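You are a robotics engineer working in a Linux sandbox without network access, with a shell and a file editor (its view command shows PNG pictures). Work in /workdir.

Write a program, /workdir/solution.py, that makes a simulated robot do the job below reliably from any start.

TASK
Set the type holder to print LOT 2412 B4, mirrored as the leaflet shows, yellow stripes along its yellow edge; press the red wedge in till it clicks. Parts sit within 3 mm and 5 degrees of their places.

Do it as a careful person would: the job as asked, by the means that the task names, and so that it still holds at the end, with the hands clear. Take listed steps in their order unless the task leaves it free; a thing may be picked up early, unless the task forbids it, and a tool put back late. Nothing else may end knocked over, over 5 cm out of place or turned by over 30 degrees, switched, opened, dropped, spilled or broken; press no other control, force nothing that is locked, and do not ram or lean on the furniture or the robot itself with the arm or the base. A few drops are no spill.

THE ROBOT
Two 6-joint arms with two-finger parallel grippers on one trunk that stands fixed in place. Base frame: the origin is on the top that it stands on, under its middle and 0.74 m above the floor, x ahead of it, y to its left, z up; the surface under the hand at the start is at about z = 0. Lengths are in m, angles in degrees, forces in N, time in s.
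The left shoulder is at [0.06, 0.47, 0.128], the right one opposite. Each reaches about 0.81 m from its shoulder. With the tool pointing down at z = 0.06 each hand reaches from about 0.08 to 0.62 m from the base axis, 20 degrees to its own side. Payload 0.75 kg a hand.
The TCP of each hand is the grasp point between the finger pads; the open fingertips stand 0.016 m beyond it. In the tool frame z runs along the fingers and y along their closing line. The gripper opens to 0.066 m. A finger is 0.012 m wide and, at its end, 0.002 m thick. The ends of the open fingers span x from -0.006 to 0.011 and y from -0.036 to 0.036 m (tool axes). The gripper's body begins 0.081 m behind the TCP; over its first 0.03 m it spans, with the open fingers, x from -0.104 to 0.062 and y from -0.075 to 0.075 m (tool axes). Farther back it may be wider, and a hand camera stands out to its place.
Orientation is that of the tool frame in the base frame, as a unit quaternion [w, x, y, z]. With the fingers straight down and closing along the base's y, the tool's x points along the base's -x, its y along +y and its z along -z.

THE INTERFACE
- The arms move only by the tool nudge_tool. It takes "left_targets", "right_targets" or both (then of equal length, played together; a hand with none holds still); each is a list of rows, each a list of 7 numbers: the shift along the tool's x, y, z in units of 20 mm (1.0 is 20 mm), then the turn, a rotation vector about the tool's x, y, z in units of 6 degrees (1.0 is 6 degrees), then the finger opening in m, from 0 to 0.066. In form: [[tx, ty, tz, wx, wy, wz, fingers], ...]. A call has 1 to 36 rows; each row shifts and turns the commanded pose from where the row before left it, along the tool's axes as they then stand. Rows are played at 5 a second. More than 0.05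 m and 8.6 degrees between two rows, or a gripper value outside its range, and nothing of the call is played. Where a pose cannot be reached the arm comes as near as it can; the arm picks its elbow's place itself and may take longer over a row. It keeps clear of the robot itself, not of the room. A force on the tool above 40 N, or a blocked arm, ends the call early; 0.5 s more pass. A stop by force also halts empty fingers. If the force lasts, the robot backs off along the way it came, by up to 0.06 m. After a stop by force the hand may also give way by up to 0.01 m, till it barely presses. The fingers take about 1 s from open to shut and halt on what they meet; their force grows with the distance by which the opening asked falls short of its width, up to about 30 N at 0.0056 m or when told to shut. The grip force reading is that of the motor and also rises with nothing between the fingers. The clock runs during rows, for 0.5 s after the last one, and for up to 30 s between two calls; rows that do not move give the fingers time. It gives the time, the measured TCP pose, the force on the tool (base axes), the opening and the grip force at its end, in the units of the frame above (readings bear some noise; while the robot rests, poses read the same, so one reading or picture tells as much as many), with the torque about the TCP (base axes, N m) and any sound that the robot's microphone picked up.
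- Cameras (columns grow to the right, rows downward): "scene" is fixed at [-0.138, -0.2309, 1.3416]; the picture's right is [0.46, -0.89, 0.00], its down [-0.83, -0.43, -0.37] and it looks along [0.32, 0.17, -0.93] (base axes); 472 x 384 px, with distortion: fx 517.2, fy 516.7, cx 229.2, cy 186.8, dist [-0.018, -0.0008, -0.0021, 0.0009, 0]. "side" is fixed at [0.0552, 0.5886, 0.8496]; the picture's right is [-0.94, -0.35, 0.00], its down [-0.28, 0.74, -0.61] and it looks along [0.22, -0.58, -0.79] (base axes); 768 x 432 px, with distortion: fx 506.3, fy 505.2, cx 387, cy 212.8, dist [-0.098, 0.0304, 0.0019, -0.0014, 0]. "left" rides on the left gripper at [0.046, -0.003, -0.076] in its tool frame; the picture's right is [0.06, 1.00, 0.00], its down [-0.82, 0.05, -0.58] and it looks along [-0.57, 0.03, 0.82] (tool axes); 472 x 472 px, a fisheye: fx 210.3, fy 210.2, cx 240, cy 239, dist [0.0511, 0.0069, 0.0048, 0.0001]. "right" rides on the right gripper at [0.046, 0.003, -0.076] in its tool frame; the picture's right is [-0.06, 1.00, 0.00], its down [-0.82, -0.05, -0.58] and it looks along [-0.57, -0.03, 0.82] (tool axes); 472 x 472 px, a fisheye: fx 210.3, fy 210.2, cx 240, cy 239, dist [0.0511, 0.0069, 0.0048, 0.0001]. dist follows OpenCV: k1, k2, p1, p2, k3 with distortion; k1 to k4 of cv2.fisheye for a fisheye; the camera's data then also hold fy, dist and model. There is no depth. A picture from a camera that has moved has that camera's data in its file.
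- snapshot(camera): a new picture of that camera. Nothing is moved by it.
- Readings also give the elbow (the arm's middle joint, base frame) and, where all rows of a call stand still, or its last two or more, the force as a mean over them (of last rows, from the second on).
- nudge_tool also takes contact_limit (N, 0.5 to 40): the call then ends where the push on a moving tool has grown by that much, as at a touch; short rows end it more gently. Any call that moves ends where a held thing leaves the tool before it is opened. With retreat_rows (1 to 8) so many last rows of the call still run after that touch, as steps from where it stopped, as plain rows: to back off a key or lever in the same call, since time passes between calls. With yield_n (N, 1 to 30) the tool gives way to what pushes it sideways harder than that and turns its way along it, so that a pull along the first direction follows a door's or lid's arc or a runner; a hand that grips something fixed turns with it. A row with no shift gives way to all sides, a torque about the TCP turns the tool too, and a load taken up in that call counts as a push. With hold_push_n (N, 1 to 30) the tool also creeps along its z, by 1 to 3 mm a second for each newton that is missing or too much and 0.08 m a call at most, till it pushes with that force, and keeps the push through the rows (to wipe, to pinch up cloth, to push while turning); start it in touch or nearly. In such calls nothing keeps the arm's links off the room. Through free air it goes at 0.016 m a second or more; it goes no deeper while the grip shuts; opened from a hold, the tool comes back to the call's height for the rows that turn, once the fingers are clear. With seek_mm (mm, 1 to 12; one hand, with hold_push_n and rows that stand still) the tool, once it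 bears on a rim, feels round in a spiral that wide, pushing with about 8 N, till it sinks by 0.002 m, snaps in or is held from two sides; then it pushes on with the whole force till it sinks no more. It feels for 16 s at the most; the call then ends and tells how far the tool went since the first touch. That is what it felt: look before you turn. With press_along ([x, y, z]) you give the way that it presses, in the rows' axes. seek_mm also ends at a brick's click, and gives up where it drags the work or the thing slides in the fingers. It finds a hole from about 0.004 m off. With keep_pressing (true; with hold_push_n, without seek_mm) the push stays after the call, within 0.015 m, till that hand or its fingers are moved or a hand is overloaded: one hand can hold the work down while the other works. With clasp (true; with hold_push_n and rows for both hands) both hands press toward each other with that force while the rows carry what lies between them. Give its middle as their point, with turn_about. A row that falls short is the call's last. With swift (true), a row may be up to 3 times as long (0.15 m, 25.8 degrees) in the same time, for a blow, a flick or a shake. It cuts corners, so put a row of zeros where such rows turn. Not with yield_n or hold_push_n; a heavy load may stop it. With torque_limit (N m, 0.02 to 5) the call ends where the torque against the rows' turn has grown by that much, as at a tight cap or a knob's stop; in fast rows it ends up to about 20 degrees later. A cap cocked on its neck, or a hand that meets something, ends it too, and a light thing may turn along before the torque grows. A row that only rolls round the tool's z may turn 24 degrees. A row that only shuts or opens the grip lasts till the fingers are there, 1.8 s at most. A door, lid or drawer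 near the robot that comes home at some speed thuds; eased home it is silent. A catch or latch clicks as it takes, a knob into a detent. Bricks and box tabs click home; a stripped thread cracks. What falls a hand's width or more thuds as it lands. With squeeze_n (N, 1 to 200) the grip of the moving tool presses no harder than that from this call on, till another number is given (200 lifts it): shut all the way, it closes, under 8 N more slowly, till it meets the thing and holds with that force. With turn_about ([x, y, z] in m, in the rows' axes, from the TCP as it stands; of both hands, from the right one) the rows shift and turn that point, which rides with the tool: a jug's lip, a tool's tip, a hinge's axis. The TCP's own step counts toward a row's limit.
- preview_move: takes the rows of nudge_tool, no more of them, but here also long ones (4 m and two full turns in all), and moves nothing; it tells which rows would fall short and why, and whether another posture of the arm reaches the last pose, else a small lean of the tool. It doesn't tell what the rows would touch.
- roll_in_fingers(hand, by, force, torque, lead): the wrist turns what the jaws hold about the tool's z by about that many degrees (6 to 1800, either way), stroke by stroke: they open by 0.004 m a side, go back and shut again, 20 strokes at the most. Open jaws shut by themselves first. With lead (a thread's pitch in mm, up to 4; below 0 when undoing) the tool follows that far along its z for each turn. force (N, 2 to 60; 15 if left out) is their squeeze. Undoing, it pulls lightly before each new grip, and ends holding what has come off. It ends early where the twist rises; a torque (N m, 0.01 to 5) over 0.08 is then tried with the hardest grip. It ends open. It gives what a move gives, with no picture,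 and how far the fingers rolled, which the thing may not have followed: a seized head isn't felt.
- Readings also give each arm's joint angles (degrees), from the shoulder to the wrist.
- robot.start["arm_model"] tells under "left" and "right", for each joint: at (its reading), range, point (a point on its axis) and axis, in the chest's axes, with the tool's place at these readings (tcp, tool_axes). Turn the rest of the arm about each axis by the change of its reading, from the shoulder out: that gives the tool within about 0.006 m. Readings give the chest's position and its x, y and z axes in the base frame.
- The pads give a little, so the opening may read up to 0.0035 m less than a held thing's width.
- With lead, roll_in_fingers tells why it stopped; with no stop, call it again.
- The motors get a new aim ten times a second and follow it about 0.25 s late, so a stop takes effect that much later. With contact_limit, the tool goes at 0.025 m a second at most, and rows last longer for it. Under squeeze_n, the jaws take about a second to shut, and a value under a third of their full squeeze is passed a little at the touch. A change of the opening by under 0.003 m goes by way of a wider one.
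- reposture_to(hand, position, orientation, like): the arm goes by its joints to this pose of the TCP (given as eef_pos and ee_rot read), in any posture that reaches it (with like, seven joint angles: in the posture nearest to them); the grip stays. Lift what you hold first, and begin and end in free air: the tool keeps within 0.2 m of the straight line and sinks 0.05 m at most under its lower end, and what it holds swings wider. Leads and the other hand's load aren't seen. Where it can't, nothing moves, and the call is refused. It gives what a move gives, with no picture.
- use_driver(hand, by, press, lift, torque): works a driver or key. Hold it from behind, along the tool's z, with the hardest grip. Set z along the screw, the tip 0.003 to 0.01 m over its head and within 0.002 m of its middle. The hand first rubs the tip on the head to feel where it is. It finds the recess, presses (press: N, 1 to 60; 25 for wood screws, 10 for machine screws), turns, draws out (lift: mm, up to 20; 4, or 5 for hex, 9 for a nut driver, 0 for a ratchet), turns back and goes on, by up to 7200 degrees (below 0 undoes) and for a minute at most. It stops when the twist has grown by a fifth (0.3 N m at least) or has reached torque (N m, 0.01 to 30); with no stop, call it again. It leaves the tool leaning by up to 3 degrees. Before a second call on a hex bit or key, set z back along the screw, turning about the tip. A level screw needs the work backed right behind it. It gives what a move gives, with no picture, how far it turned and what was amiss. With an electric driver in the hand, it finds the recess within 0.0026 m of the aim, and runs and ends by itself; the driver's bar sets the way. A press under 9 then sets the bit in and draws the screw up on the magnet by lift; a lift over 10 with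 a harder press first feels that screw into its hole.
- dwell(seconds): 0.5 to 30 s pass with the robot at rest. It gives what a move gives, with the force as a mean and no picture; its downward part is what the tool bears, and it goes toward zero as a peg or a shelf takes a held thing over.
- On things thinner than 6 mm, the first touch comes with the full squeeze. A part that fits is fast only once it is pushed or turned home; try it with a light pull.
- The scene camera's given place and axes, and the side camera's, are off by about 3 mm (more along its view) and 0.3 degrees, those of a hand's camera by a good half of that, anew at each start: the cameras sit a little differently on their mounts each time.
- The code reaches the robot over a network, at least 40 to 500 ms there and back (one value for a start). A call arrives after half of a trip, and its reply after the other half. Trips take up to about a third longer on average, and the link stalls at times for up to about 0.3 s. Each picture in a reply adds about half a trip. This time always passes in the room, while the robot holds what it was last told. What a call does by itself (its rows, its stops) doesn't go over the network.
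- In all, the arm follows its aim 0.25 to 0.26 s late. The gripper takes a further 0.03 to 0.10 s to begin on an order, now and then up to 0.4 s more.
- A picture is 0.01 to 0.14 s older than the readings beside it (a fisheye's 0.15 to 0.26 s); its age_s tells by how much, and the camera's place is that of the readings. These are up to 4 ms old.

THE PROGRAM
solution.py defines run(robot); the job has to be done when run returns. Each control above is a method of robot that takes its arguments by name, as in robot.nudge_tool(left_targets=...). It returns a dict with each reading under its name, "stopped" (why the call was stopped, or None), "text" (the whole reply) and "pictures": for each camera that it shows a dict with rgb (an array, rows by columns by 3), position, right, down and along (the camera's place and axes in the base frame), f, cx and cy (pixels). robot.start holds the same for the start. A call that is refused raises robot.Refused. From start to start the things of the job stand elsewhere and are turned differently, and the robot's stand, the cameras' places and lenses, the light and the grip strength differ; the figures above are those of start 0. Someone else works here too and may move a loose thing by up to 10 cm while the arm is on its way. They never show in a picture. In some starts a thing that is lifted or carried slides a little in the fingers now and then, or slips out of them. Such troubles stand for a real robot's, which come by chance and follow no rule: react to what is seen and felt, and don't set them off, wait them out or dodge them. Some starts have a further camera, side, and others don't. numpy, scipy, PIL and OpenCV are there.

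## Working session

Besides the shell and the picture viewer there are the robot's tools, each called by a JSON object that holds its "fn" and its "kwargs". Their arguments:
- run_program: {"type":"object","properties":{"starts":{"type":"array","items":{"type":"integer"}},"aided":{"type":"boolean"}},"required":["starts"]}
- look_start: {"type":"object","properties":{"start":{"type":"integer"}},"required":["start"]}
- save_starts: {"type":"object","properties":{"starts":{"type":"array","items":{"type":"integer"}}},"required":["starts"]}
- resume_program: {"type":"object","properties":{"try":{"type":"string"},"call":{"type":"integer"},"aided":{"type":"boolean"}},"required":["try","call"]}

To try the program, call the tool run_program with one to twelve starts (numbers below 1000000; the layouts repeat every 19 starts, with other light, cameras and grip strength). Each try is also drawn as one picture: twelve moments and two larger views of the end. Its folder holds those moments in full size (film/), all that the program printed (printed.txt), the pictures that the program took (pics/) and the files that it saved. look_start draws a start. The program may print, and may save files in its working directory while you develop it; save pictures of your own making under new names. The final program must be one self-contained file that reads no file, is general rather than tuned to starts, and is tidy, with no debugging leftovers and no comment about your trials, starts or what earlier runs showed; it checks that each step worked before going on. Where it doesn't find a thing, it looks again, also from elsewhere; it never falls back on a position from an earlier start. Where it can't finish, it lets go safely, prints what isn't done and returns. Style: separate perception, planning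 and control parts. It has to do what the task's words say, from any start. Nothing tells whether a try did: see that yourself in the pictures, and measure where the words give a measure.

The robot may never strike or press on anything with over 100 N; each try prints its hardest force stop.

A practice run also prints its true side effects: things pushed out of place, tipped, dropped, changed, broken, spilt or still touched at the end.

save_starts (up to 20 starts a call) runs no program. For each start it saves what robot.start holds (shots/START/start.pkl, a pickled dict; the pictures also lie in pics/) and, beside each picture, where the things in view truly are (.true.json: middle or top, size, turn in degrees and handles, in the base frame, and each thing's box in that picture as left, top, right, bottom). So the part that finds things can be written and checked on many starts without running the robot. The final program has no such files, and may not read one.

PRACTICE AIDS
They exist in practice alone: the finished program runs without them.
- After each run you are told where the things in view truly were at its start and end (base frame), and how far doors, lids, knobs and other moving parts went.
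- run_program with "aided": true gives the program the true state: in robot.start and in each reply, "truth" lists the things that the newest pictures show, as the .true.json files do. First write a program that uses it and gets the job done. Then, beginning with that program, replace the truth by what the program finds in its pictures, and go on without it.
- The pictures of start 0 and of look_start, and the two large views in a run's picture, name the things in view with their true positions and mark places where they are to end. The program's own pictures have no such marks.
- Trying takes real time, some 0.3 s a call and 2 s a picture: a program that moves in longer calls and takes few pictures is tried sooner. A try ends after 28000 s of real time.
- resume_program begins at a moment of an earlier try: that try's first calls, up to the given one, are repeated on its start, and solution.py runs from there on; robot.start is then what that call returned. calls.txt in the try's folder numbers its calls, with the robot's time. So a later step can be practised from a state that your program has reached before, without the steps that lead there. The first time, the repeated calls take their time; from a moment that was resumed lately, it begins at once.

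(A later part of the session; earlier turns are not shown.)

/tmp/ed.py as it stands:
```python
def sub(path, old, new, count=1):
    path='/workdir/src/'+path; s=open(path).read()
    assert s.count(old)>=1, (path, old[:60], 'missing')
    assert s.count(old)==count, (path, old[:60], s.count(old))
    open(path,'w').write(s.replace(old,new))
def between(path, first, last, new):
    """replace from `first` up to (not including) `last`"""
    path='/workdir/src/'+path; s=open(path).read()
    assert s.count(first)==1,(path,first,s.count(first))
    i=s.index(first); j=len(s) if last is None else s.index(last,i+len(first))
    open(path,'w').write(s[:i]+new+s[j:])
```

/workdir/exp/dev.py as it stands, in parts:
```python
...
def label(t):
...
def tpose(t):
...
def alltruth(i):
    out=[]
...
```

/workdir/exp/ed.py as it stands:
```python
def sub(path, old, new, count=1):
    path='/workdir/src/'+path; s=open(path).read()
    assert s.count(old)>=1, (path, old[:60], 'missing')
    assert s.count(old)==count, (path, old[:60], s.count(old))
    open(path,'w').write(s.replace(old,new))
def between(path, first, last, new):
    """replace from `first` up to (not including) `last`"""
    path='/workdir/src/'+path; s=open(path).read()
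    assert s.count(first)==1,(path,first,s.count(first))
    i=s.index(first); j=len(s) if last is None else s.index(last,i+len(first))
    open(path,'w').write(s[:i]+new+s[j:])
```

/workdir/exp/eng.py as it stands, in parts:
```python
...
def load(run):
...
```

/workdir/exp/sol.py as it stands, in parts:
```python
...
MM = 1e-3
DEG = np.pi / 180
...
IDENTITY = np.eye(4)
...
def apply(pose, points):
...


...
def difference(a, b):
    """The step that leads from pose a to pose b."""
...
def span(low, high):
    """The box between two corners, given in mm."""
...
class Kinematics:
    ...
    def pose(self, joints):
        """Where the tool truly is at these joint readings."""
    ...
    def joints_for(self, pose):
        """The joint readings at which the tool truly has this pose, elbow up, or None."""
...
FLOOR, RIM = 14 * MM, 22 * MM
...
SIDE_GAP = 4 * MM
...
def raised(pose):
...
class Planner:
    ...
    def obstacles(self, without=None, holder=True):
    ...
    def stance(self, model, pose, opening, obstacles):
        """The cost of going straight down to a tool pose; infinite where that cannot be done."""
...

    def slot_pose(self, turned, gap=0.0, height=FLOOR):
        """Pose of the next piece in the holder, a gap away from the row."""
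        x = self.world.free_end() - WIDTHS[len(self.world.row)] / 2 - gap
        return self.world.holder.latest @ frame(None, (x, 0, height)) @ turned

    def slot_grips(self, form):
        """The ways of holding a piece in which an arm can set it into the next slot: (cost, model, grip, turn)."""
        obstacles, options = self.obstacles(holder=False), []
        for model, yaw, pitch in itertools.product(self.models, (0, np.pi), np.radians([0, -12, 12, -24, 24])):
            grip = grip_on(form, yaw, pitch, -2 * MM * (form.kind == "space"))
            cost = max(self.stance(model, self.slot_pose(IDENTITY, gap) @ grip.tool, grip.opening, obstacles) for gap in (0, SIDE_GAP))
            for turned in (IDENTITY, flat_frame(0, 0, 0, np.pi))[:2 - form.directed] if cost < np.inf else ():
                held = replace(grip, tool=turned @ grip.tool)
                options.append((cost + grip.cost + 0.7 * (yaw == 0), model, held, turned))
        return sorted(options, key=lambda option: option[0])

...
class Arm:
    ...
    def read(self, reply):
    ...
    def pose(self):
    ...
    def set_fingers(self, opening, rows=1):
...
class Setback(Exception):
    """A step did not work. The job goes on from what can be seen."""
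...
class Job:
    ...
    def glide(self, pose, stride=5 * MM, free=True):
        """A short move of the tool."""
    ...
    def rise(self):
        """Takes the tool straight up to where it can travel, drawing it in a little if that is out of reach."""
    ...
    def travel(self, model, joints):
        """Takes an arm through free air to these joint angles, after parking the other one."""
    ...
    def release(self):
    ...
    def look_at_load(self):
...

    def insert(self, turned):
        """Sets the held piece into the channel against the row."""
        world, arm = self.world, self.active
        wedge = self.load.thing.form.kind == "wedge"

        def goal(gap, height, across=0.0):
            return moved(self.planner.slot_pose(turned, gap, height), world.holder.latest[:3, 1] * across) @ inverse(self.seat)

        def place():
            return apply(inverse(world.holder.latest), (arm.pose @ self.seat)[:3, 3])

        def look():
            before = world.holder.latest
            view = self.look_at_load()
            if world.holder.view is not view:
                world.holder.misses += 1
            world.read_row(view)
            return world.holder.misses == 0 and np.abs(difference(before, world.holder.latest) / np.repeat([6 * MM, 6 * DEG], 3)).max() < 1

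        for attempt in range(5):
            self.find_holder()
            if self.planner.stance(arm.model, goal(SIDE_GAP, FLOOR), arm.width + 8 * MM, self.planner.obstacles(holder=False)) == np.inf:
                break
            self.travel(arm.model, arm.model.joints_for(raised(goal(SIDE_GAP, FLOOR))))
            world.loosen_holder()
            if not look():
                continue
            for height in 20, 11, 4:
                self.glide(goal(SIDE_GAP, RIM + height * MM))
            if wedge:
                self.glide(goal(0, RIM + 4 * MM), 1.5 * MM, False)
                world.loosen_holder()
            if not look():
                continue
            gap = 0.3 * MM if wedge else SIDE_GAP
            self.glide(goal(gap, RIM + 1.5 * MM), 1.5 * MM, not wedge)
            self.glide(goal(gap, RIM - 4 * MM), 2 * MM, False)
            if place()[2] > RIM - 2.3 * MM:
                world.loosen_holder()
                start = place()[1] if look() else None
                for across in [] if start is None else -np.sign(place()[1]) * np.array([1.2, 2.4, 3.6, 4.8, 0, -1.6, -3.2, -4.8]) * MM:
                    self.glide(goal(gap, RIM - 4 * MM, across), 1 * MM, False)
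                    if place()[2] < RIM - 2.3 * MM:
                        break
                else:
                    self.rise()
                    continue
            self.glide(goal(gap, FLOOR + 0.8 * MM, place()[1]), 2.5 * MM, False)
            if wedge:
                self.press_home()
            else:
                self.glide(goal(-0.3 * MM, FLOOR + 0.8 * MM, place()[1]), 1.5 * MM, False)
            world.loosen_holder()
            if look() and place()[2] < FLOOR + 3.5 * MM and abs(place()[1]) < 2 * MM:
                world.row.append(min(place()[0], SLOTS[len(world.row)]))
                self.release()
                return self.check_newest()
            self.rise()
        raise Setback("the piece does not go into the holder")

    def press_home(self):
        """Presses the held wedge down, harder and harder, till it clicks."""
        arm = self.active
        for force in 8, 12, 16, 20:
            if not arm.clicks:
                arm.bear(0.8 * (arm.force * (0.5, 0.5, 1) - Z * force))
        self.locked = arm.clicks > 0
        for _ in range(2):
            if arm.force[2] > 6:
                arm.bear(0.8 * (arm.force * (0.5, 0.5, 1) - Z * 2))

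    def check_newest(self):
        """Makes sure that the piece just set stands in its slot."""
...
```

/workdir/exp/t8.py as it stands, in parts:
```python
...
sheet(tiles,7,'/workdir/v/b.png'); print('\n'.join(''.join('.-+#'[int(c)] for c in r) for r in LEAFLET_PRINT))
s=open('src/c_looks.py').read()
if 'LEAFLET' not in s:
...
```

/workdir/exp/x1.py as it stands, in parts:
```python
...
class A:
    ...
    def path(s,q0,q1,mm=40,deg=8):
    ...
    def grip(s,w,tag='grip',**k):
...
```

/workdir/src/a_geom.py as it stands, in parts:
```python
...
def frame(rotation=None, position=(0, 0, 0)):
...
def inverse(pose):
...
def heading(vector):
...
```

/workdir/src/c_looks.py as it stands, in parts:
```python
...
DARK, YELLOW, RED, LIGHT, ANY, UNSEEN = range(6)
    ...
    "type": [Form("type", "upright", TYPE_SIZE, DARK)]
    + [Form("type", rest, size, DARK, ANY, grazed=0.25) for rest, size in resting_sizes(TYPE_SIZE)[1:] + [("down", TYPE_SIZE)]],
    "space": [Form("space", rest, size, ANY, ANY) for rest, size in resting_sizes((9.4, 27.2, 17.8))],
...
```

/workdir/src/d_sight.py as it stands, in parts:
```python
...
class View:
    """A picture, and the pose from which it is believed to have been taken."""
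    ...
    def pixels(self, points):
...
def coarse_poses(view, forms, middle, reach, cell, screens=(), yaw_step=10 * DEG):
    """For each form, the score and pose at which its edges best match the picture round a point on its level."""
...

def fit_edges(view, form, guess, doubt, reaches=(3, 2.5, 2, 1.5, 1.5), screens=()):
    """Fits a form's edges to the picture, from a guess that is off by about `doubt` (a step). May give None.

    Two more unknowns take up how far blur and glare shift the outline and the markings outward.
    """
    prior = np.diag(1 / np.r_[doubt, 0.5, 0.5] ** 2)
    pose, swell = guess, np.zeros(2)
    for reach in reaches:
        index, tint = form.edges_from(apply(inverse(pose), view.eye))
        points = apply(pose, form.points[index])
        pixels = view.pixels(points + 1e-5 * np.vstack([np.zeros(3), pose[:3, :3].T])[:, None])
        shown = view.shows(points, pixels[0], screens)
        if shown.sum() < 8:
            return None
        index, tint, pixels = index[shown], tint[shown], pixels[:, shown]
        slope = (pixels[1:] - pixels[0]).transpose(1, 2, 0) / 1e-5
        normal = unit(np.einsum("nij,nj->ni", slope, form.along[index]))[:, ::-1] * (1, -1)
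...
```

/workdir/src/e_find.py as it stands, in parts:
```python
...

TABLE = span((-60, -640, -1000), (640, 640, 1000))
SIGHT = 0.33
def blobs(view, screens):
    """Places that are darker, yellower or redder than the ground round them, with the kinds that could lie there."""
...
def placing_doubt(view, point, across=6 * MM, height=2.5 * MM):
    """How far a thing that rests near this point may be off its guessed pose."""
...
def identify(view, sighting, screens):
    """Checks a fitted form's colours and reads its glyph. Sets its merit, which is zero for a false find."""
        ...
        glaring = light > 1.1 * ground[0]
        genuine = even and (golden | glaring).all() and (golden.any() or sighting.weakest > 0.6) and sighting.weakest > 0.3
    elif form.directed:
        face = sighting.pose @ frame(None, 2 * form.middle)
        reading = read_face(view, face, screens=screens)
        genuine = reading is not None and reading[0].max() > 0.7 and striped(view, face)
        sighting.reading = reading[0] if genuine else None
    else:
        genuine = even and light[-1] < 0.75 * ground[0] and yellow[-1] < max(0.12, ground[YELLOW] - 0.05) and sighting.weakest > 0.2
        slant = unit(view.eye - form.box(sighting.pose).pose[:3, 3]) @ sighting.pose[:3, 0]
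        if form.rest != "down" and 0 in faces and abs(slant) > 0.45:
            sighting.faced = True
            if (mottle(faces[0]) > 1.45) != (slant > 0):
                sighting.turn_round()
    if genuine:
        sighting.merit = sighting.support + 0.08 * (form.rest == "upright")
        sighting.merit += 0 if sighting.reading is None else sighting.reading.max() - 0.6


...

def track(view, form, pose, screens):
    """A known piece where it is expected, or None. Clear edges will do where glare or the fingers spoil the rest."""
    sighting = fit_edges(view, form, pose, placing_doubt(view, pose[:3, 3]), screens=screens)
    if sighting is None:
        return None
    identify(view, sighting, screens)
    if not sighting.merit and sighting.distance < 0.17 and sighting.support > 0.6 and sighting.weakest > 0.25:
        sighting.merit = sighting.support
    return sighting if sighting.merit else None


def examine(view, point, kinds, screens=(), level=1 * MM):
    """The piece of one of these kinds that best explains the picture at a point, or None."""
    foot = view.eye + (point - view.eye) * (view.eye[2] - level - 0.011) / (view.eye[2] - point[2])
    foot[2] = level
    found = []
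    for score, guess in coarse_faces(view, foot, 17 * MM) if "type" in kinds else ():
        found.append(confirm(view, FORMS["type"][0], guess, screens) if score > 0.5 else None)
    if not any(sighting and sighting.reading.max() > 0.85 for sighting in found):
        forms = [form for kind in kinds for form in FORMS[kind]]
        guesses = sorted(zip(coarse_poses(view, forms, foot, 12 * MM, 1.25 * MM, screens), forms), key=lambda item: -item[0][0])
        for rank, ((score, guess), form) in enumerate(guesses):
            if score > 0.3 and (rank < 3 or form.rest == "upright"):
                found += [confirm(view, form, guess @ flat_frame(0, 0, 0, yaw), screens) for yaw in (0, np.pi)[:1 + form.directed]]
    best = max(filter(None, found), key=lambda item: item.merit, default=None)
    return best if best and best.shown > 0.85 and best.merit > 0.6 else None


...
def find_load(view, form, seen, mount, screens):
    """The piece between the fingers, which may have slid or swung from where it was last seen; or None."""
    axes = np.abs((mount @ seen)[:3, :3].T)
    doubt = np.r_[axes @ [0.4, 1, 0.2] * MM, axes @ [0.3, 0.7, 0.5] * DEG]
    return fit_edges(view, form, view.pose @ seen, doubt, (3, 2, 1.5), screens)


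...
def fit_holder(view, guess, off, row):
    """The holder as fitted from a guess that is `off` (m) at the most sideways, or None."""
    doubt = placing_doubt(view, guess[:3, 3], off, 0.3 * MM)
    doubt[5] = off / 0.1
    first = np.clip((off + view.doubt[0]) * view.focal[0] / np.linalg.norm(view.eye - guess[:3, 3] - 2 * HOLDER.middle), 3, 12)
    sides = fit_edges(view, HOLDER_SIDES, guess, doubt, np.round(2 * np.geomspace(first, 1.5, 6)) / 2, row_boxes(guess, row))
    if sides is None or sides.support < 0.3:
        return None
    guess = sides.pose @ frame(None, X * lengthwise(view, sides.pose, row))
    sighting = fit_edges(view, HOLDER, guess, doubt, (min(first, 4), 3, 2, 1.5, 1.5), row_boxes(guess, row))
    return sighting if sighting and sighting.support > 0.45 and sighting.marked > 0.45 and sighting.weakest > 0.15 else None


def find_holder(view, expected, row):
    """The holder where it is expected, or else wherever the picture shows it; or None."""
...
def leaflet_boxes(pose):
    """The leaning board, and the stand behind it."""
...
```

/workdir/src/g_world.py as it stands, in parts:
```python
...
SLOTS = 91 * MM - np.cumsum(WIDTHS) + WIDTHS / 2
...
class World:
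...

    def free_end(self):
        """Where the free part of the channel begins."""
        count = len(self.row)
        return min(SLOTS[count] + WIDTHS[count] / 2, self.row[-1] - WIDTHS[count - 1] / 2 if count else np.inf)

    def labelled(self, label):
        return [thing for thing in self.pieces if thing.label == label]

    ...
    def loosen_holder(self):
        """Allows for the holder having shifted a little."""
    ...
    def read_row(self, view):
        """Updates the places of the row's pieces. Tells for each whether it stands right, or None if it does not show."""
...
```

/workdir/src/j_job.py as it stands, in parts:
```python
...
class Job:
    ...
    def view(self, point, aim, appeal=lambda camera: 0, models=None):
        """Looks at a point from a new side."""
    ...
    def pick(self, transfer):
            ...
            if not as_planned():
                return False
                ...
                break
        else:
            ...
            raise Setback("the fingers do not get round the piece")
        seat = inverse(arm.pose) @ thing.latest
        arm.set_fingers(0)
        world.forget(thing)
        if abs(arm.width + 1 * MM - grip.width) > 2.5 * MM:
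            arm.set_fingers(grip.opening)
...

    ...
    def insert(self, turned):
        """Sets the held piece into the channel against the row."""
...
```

View /workdir/v/a.png

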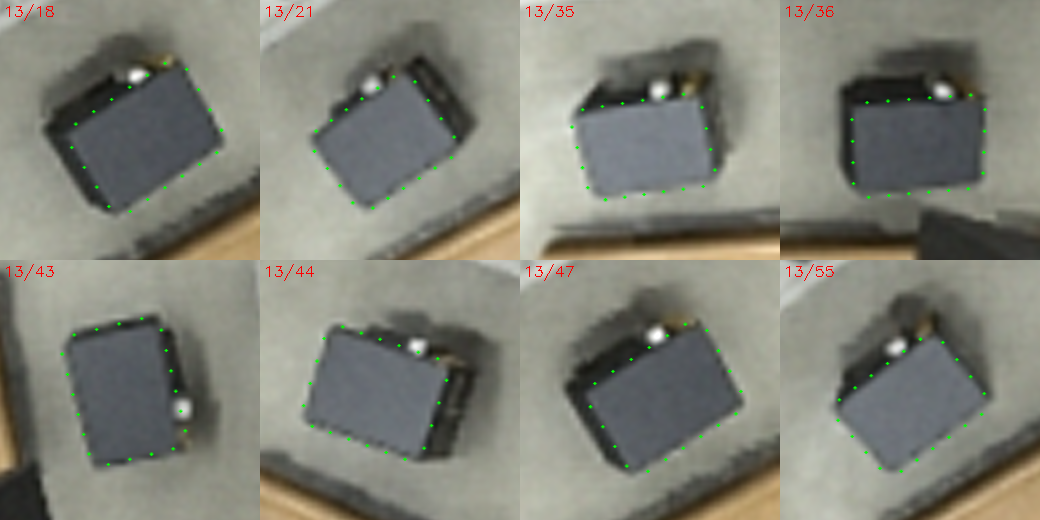

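```bash
cd /workdir; python3 - <<'EOF'
import sys; sys.path.insert(0,'exp')
from ed import *
sub('c_looks.py','grazed=0.25','grazed=0.45')
sub('e_find.py','''        genuine = even and light[-1] < 0.75 * ground[0] and yellow[-1] < max(0.12, ground[YELLOW] - 0.05) and sighting.weakest > 0.2
''','''        bluer = yellow[-1] < ground[YELLOW] - 0.05
        genuine = even and light[-1] < (0.95 if bluer else 0.75) * ground[0] and (bluer or yellow[-1] < 0.12) and sighting.weakest > 0.2
''')
sub('e_find.py','''sighting.support + 0.08 * (form.rest == "upright")''','''sighting.support + {"upright": 0.08, "side": 0, "end": -0.06, "down": -0.06}[form.rest]''')
between('e_find.py','def track(','def examine(','''def track(view, form, pose, screens):
    """A known piece where it is expected, or None. Clear edges will do where glare or the fingers spoil the rest."""
    wide = round(4 * MM * view.focal[0] / np.linalg.norm(pose[:3, 3] - view.eye))
    found = []
    for reach in [3] + [wide] * (wide > 3):
        sighting = fit_edges(view, form, pose, placing_doubt(view, pose[:3, 3]), reach, screens)
        if sighting is not None:
            identify(view, sighting, screens)
            if not sighting.merit and sighting.distance < 0.17 and sighting.support > 0.6 and sighting.weakest > 0.25:
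                sighting.merit = sighting.support
            found += [sighting] * (sighting.merit > 0)
            if sighting.merit > 0.75 and sighting.weakest > 0.4:
                break
    return max(found, key=lambda item: item.merit, default=None)


''')
sub('d_sight.py','''def fit_edges(view, form, guess, doubt, reaches=(3, 2.5, 2, 1.5, 1.5), screens=()):
    """Fits a form's edges to the picture, from a guess that is off by about `doubt` (a step). May give None.
''','''def fit_edges(view, form, guess, doubt, widest=3, screens=()):
    """Fits a form's edges to the picture, from a guess off by about `doubt` (a step) or `widest` pixels. May give None.
''')
sub('d_sight.py','''    for reach in reaches:
''','''    for reach in np.round(2 * np.r_[np.geomspace(widest, 1.5, 4 + (widest > 4)), 1.5]) / 2:
''')
sub('e_find.py','''view.pose @ seen, doubt, (3, 2, 1.5), screens)''','''view.pose @ seen, doubt, 3, screens)''')
sub('e_find.py','''np.round(2 * np.geomspace(first, 1.5, 6)) / 2, row_boxes''','''first, row_boxes''')
sub('e_find.py','''(min(first, 4), 3, 2, 1.5, 1.5), row_boxes''','''min(first, 4), row_boxes''')
sub('j_job.py','''        seat = inverse(arm.pose) @ thing.latest
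        arm.set_fingers(0)
''','''        arm.set_fingers(0)
        seat = inverse(arm.pose) @ thing.latest
''')
EOF
python3 exp/t20.py 0.45 | head -2;  python3 exp/t11.py 2>&1 | tail -7; cat exp/t15.py
```

```text
70
0.45 merit [0.67 0.74 0.78] margin [0.04 0.13 0.68] err [-0.81  0.18  0.87] [0.68 0.52 0.74] ['5r/44:0.67/0.63', '5r/67:0.74/0.74', '13/36:0.77/0.77', '13/43:0.62/0.58']
time [1.1, 1.27, 1.03, 1.27]
plain {'ok': np.int64(149), 'wrong': np.int64(0), 'miss': np.int64(2), 'false': 4}
marginal {'ok': np.int64(41), 'wrong': np.int64(2), 'miss': np.int64(0), 'false': 0}
type 153 mean [ 0.09 -0.17 -0.27 -0.38  1.07] sd [1.15 1.22 1.83 1.91 0.14] min merit [0.68 0.82]
space 33 mean [ 0.   -0.11  0.64  0.27  0.88] sd [0.49 0.61 0.52 0.74 0.04] min merit [0.77 0.82]
wedge 4 mean [0.01 0.44 1.04 0.37 0.85] sd [0.41 0.53 0.5  0.48 0.03] min merit [0.81 0.82]
__name__='x'
exec(open('/workdir/exp/ov.py').read())
for run in sys.argv[1:]:
    LL=pickle.load(open(f'/workdir/exp/looks_{run}.pkl','rb')); bad=[]; n=0; t=time.time(); E=[]
    for L in LL:
        if not L['hseen'] or (run=='011_start1' and L['n']>72): continue
        view=mkview(L); res=[]
        for dx,dy in (0,0),(-13,2),(12,-3),(7,0),(-30,0):
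            s=find_holder(view,L['holder']@frame(None,(dx*MM,dy*MM,0)),list(zip(ROW,L['row']))); n+=1
            res.append(np.nan if s is None else difference(L['holder'],levelled(s,view.pose,L['holder']@flat_frame(*difference(L['holder'],s.pose)[:2],0,0)))[0]/MM)
            if dx==0: E.append(s.support if s else -9); e=E[-1]
        if not np.all(np.abs(res)<1.5): bad.append(f"{L['n']}:{np.round(res,0)} e{e:.1f}")
    print(run,n,f'{(time.time()-t)/n:.2f}s','ends',np.percentile(E,[0,5,25,50]),*bad,sep=' | ')
```

View /workdir/v/a.png

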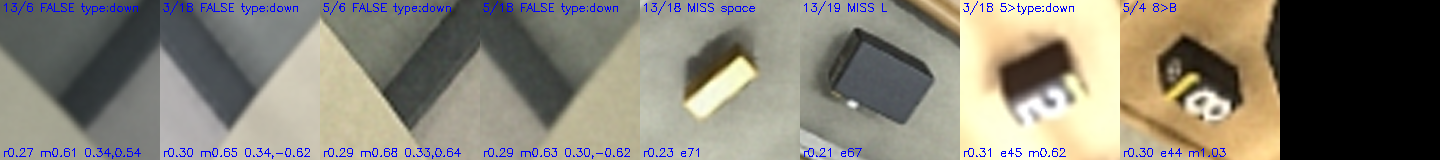

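```bash
cd /workdir; (python3 exp/t15.py 011_start1 011_start5 & python3 exp/t15.py 011_start3 011_start0; wait) 2>&1 | cut -c1-900
```

```text
011_start3 | 175 | 0.12s | ends | [0.5  0.55 0.6  0.66] | 2:[6. 6. 6. 6. 6.] e0.6 | 18:[-0. -8. -0. -6. -7.] e0.5 | 26:[  0. -11.  17.  17.  nan] e0.6 | 44:[6. 7. 7. 7. 6.] e0.7 | 49:[8. 8. 8. 8. 8.] e0.6
011_start0 | 360 | 0.12s | ends | [0.49 0.53 0.64 0.68] | 14:[ 0.  0.  0.  0. nan] e0.6 | 17:[-0.  2. -0. -0. -0.] e0.6
011_start1 | 230 | 0.14s | ends | [0.52 0.58 0.63 0.66] | 4:[2. 2. 2. 2. 2.] e0.7 | 12:[-6. -6. -6. -6. -6.] e0.6 | 14:[-12. -12. -12. -12. -12.] e0.6 | 29:[50. -2. 50. 50. -2.] e0.6 | 60:[8. 8. 8. 8. 8.] e0.7 | 61:[9. 9. 9. 9. 9.] e0.7 | 69:[-13. -13. -13. -13. -13.] e0.8 | 70:[-13. -13. -13. -13. -13.] e0.7 | 71:[-13. -13. -13. -13. -13.] e0.7 | 72:[-14. -13. -14. -14. -14.] e0.7
011_start5 | 450 | 0.12s | ends | [0.51 0.53 0.62 0.65] | 5:[-1. -2. -1. -1. -1.] e0.7 | 116:[-5. -4. -5. -5. -5.] e0.6
```

```bash
cd /workdir; cat > /tmp/a.py <<'EOF'
exec(open('/workdir/exp/dev.py').read())
P=[]
for d in sorted(glob.glob('/workdir/shots/*'),key=lambda s:int(s.split('/')[-1])):
    i=d.split('/')[-1]; A=alltruth(i); c=np.array([t['centre'] for t in A if label(t)]); h=[tpose(t) for t in A if 'holder' in t['name']][0]
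    print(i,len(c),c.min(0)[:2],c.max(0)[:2],'H',h[:2,3],round(heading(h[:3,0])/DEG),[ (label(t),t['centre'][:2]) for t in A if label(t) and t['tilt']>45])
S=pickle.load(open(glob.glob(f'/workdir/exp/set_*start13.pkl')[0],'rb')); d=S['D'][18]
v=View(d['pic'],d['T'],(1*MM,.25*DEG),d['M'],d['w']); v.screens=leaflet_boxes(S['leaflet']@frame(None,-8*MM*Y))+POLE
c=np.array([t for t in S['ALL'] if label(t) and t['tilt']>45][0]['centre'])
for p,k in blobs(v,[]):
    if np.linalg.norm(p-c)<.03:
        print(p-c,k); q=examine(v,p,k); print(q and (q.form.rest,q.merit))
        foot=p.copy(); foot[2]=.001
        for (sc,g),f in zip(coarse_poses(v,FORMS['type'],foot,12*MM,1.25*MM),FORMS['type']):
            s=fit_edges(v,f,g,placing_doubt(v,g[:3,3])); identify(v,s,()); print(f.rest,sc,s.support,s.weakest,s.merit,s.shown,s.pose[:3,3]-c)
EOF
python3 /tmp/a.py
```

```text
0 14 [ 0.03 -0.33] [0.49 0.37] H [ 0.25 -0.04] -90 []
1 14 [ 0.01 -0.38] [0.41 0.49] H [0.38 0.08] 98 []
2 14 [ 0.08 -0.47] [0.48 0.29] H [ 0.25 -0.1 ] -6 []
3 14 [ 0.11 -0.44] [0.48 0.45] H [0.41 0.02] 90 []
4 14 [ 0.14 -0.42] [0.46 0.41] H [0.29 0.01] -90 []
5 14 [ 0.09 -0.44] [0.45 0.32] H [0.33 0.04] -177 [('T', [0.201, 0.315])]
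6 14 [ 0.12 -0.41] [0.42 0.36] H [ 0.28 -0.05] -103 []
7 15 [ 0.13 -0.42] [0.54 0.42] H [ 0.3  -0.02] -93 [('2', [0.399, -0.273])]
8 14 [ 0.13 -0.46] [0.53 0.31] H [ 0.3  -0.09] -90 []
9 14 [ 0.12 -0.48] [0.4  0.41] H [0.18 0.01] -152 []
10 14 [ 0.07 -0.38] [0.53 0.31] H [ 0.26 -0.04] -7 []
11 14 [ 0.12 -0.39] [0.42 0.45] H [0.3  0.06] -90 []
12 14 [ 0.1  -0.32] [0.48 0.49] H [0.31 0.05] -57 []
13 14 [ 0.19 -0.52] [0.45 0.33] H [ 0.19 -0.02] 173 [('L', [0.445, -0.231])]
14 14 [ 0.09 -0.35] [0.43 0.42] H [0.3  0.01] -90 [('O', [0.418, 0.162])]
15 14 [ 0.12 -0.43] [0.51 0.31] H [ 0.3  -0.09] -90 []
16 15 [ 0.11 -0.31] [0.44 0.28] H [ 0.2  -0.02] 92 []
17 14 [ 0.03 -0.34] [0.42 0.42] H [0.19 0.  ] -87 []
18 15 [ 0.08 -0.36] [0.5  0.35] H [0.27 0.03] -95 []
[ 0.   -0.01  0.  ] ['type']
None
upright 0.37058166 0.3833365189258762 0.18209843465610784 0.0 1.0 [-0.   -0.   -0.01]
side 0.68929327 0.5704836636607582 0.4450233847475708 0.5704836636607582 1.0 [-0.   -0.   -0.01]
end 0.54816926 0.6262784448231178 0.13966055630704322 0.0 1.0 [-0.01 -0.   -0.01]
down 0.46638545 0.5795885950577218 0.007162462935654288 0.0 1.0 [ 0.   -0.   -0.01]
```

```bash
cd /workdir; python3 - <<'EOF'
import sys; sys.path.insert(0,'exp')
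from ed import *
sub('e_find.py','TABLE = span((-60, -640, -1000), (640, 640, 1000))','TABLE = span((-60, -580, -1000), (640, 580, 1000))')
between('g_world.py','    def free_end(self):','    def labelled(','''    def entry(self, gap):
        """Where along the channel the next piece would stand, a gap away from the row."""
        return SLOTS[len(self.row)] - gap + min(0, self.row[-1] - SLOTS[len(self.row) - 1] if self.row else 0)

    def add_to_row(self, x):
        """Notes a new piece, which has pushed the others along."""
        self.row.append(x)
        shortfall = np.minimum(np.array(self.row) - SLOTS[:len(self.row)], 0)
        self.row = list(SLOTS[:len(self.row)] + np.maximum.accumulate(shortfall[::-1])[::-1])

''')
between('h_plan.py','    def slot_pose(','    def slot_grips(','''    def slot_pose(self, x, y=0.0, z=FLOOR):
        return self.world.holder.latest @ frame(None, (x, y, z))

''')
sub('h_plan.py','''            cost = max(self.stance(model, self.slot_pose(IDENTITY, gap) @ grip.tool, grip.opening, obstacles) for gap in (0, SIDE_GAP))''',
'''            cost = max(self.stance(model, self.slot_pose(self.world.entry(gap)) @ grip.tool, grip.opening, obstacles) for gap in (0, SIDE_GAP))''')
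between('j_job.py','    def insert(self, turned):','    def press_home(','''    def insert(self, turned):
        """Sets the held piece into the channel and pushes it against the row."""
        world, arm = self.world, self.active
        wedge, slot = self.load.thing.form.kind == "wedge", SLOTS[len(world.row)]

        def goal(x, height, across=0.0):
            return self.planner.slot_pose(x, across, height) @ turned @ inverse(self.seat)

        def place():
            return apply(inverse(world.holder.latest), (arm.pose @ self.seat)[:3, 3])

        def look():
            before = world.holder.latest
            view = self.look_at_load()
            if world.holder.view is not view:
                world.holder.misses += 1
            world.read_row(view)
            return world.holder.misses == 0 and np.abs(difference(before, world.holder.latest) / np.repeat([6 * MM, 6 * DEG], 3)).max() < 1

        for attempt in range(5):
            self.find_holder()
            if self.planner.stance(arm.model, goal(world.entry(SIDE_GAP), FLOOR), arm.width + 8 * MM, self.planner.obstacles(holder=False)) == np.inf:
                break
            self.travel(arm.model, arm.model.joints_for(raised(goal(world.entry(SIDE_GAP), FLOOR))))
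            world.loosen_holder()
            if not look():
                continue
            for height in 20, 11, 4:
                self.glide(goal(world.entry(SIDE_GAP), RIM + height * MM))
            if wedge:
                self.glide(goal(slot - 0.5 * MM, RIM + 4 * MM), 1.5 * MM, False)
                world.loosen_holder()
            if not look():
                continue
            x = slot - 0.8 * MM if wedge else world.entry(SIDE_GAP)
            self.glide(goal(x, RIM + 1.5 * MM), 1.5 * MM, not wedge)
            self.glide(goal(x, RIM - 5 * MM), 2 * MM, False)
            if place()[2] > RIM - 2.3 * MM:
                world.loosen_holder()
                start = place()[1] if look() else None
                for across in [] if start is None else -np.sign(place()[1]) * np.array([1.2, 2.4, 3.6, 4.8, 0, -1.6, -3.2, -4.8]) * MM:
                    self.glide(goal(x, RIM - 5 * MM, across), 1 * MM, False)
                    if place()[2] < RIM - 2.3 * MM:
                        break
                else:
                    self.rise()
                    continue
            self.glide(goal(x, FLOOR + 0.8 * MM, place()[1]), 2.5 * MM, False)
            if wedge:
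                self.press_home()
            else:
                self.glide(goal(slot + 0.3 * MM, FLOOR + 0.8 * MM, place()[1]), 1.5 * MM, False)
            world.loosen_holder()
            if look() and place()[2] < FLOOR + 3.5 * MM and abs(place()[1]) < 2 * MM:
                world.add_to_row(place()[0])
                self.release()
                return self.check_newest()
            self.rise()
        raise Setback("the piece does not go into the holder")

''')
EOF
grep -n "free_end\|slot_pose" src/* exp/*.py | grep -v "exp/sol.py"; python3 build.py dev maxpics=190 maxset=5; free -m
```

```text
src/h_plan.py:96:    def slot_pose(self, x, y=0.0, z=FLOOR):
src/h_plan.py:104:            cost = max(self.stance(model, self.slot_pose(self.world.entry(gap)) @ grip.tool, grip.opening, obstacles) for gap in (0, SIDE_GAP))
src/j_job.py:259:            return self.planner.slot_pose(x, across, height) @ turned @ inverse(self.seat)
exp/tplan.py:20:        m=tr.model; a=m.joints_for(raised(tr.thing.latest@tr.grip.tool)); w.pieces.remove(tr.thing); G=P.slot_pose(tr.goal) if tr.slotted else tr.goal; b=m.joints_for(raised(G@tr.grip.tool))
2057 lines
               total        used        free      shared  buff/cache   available
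Mem:            3984         341        3354          13         520        3642
Swap:              0           0           0
```

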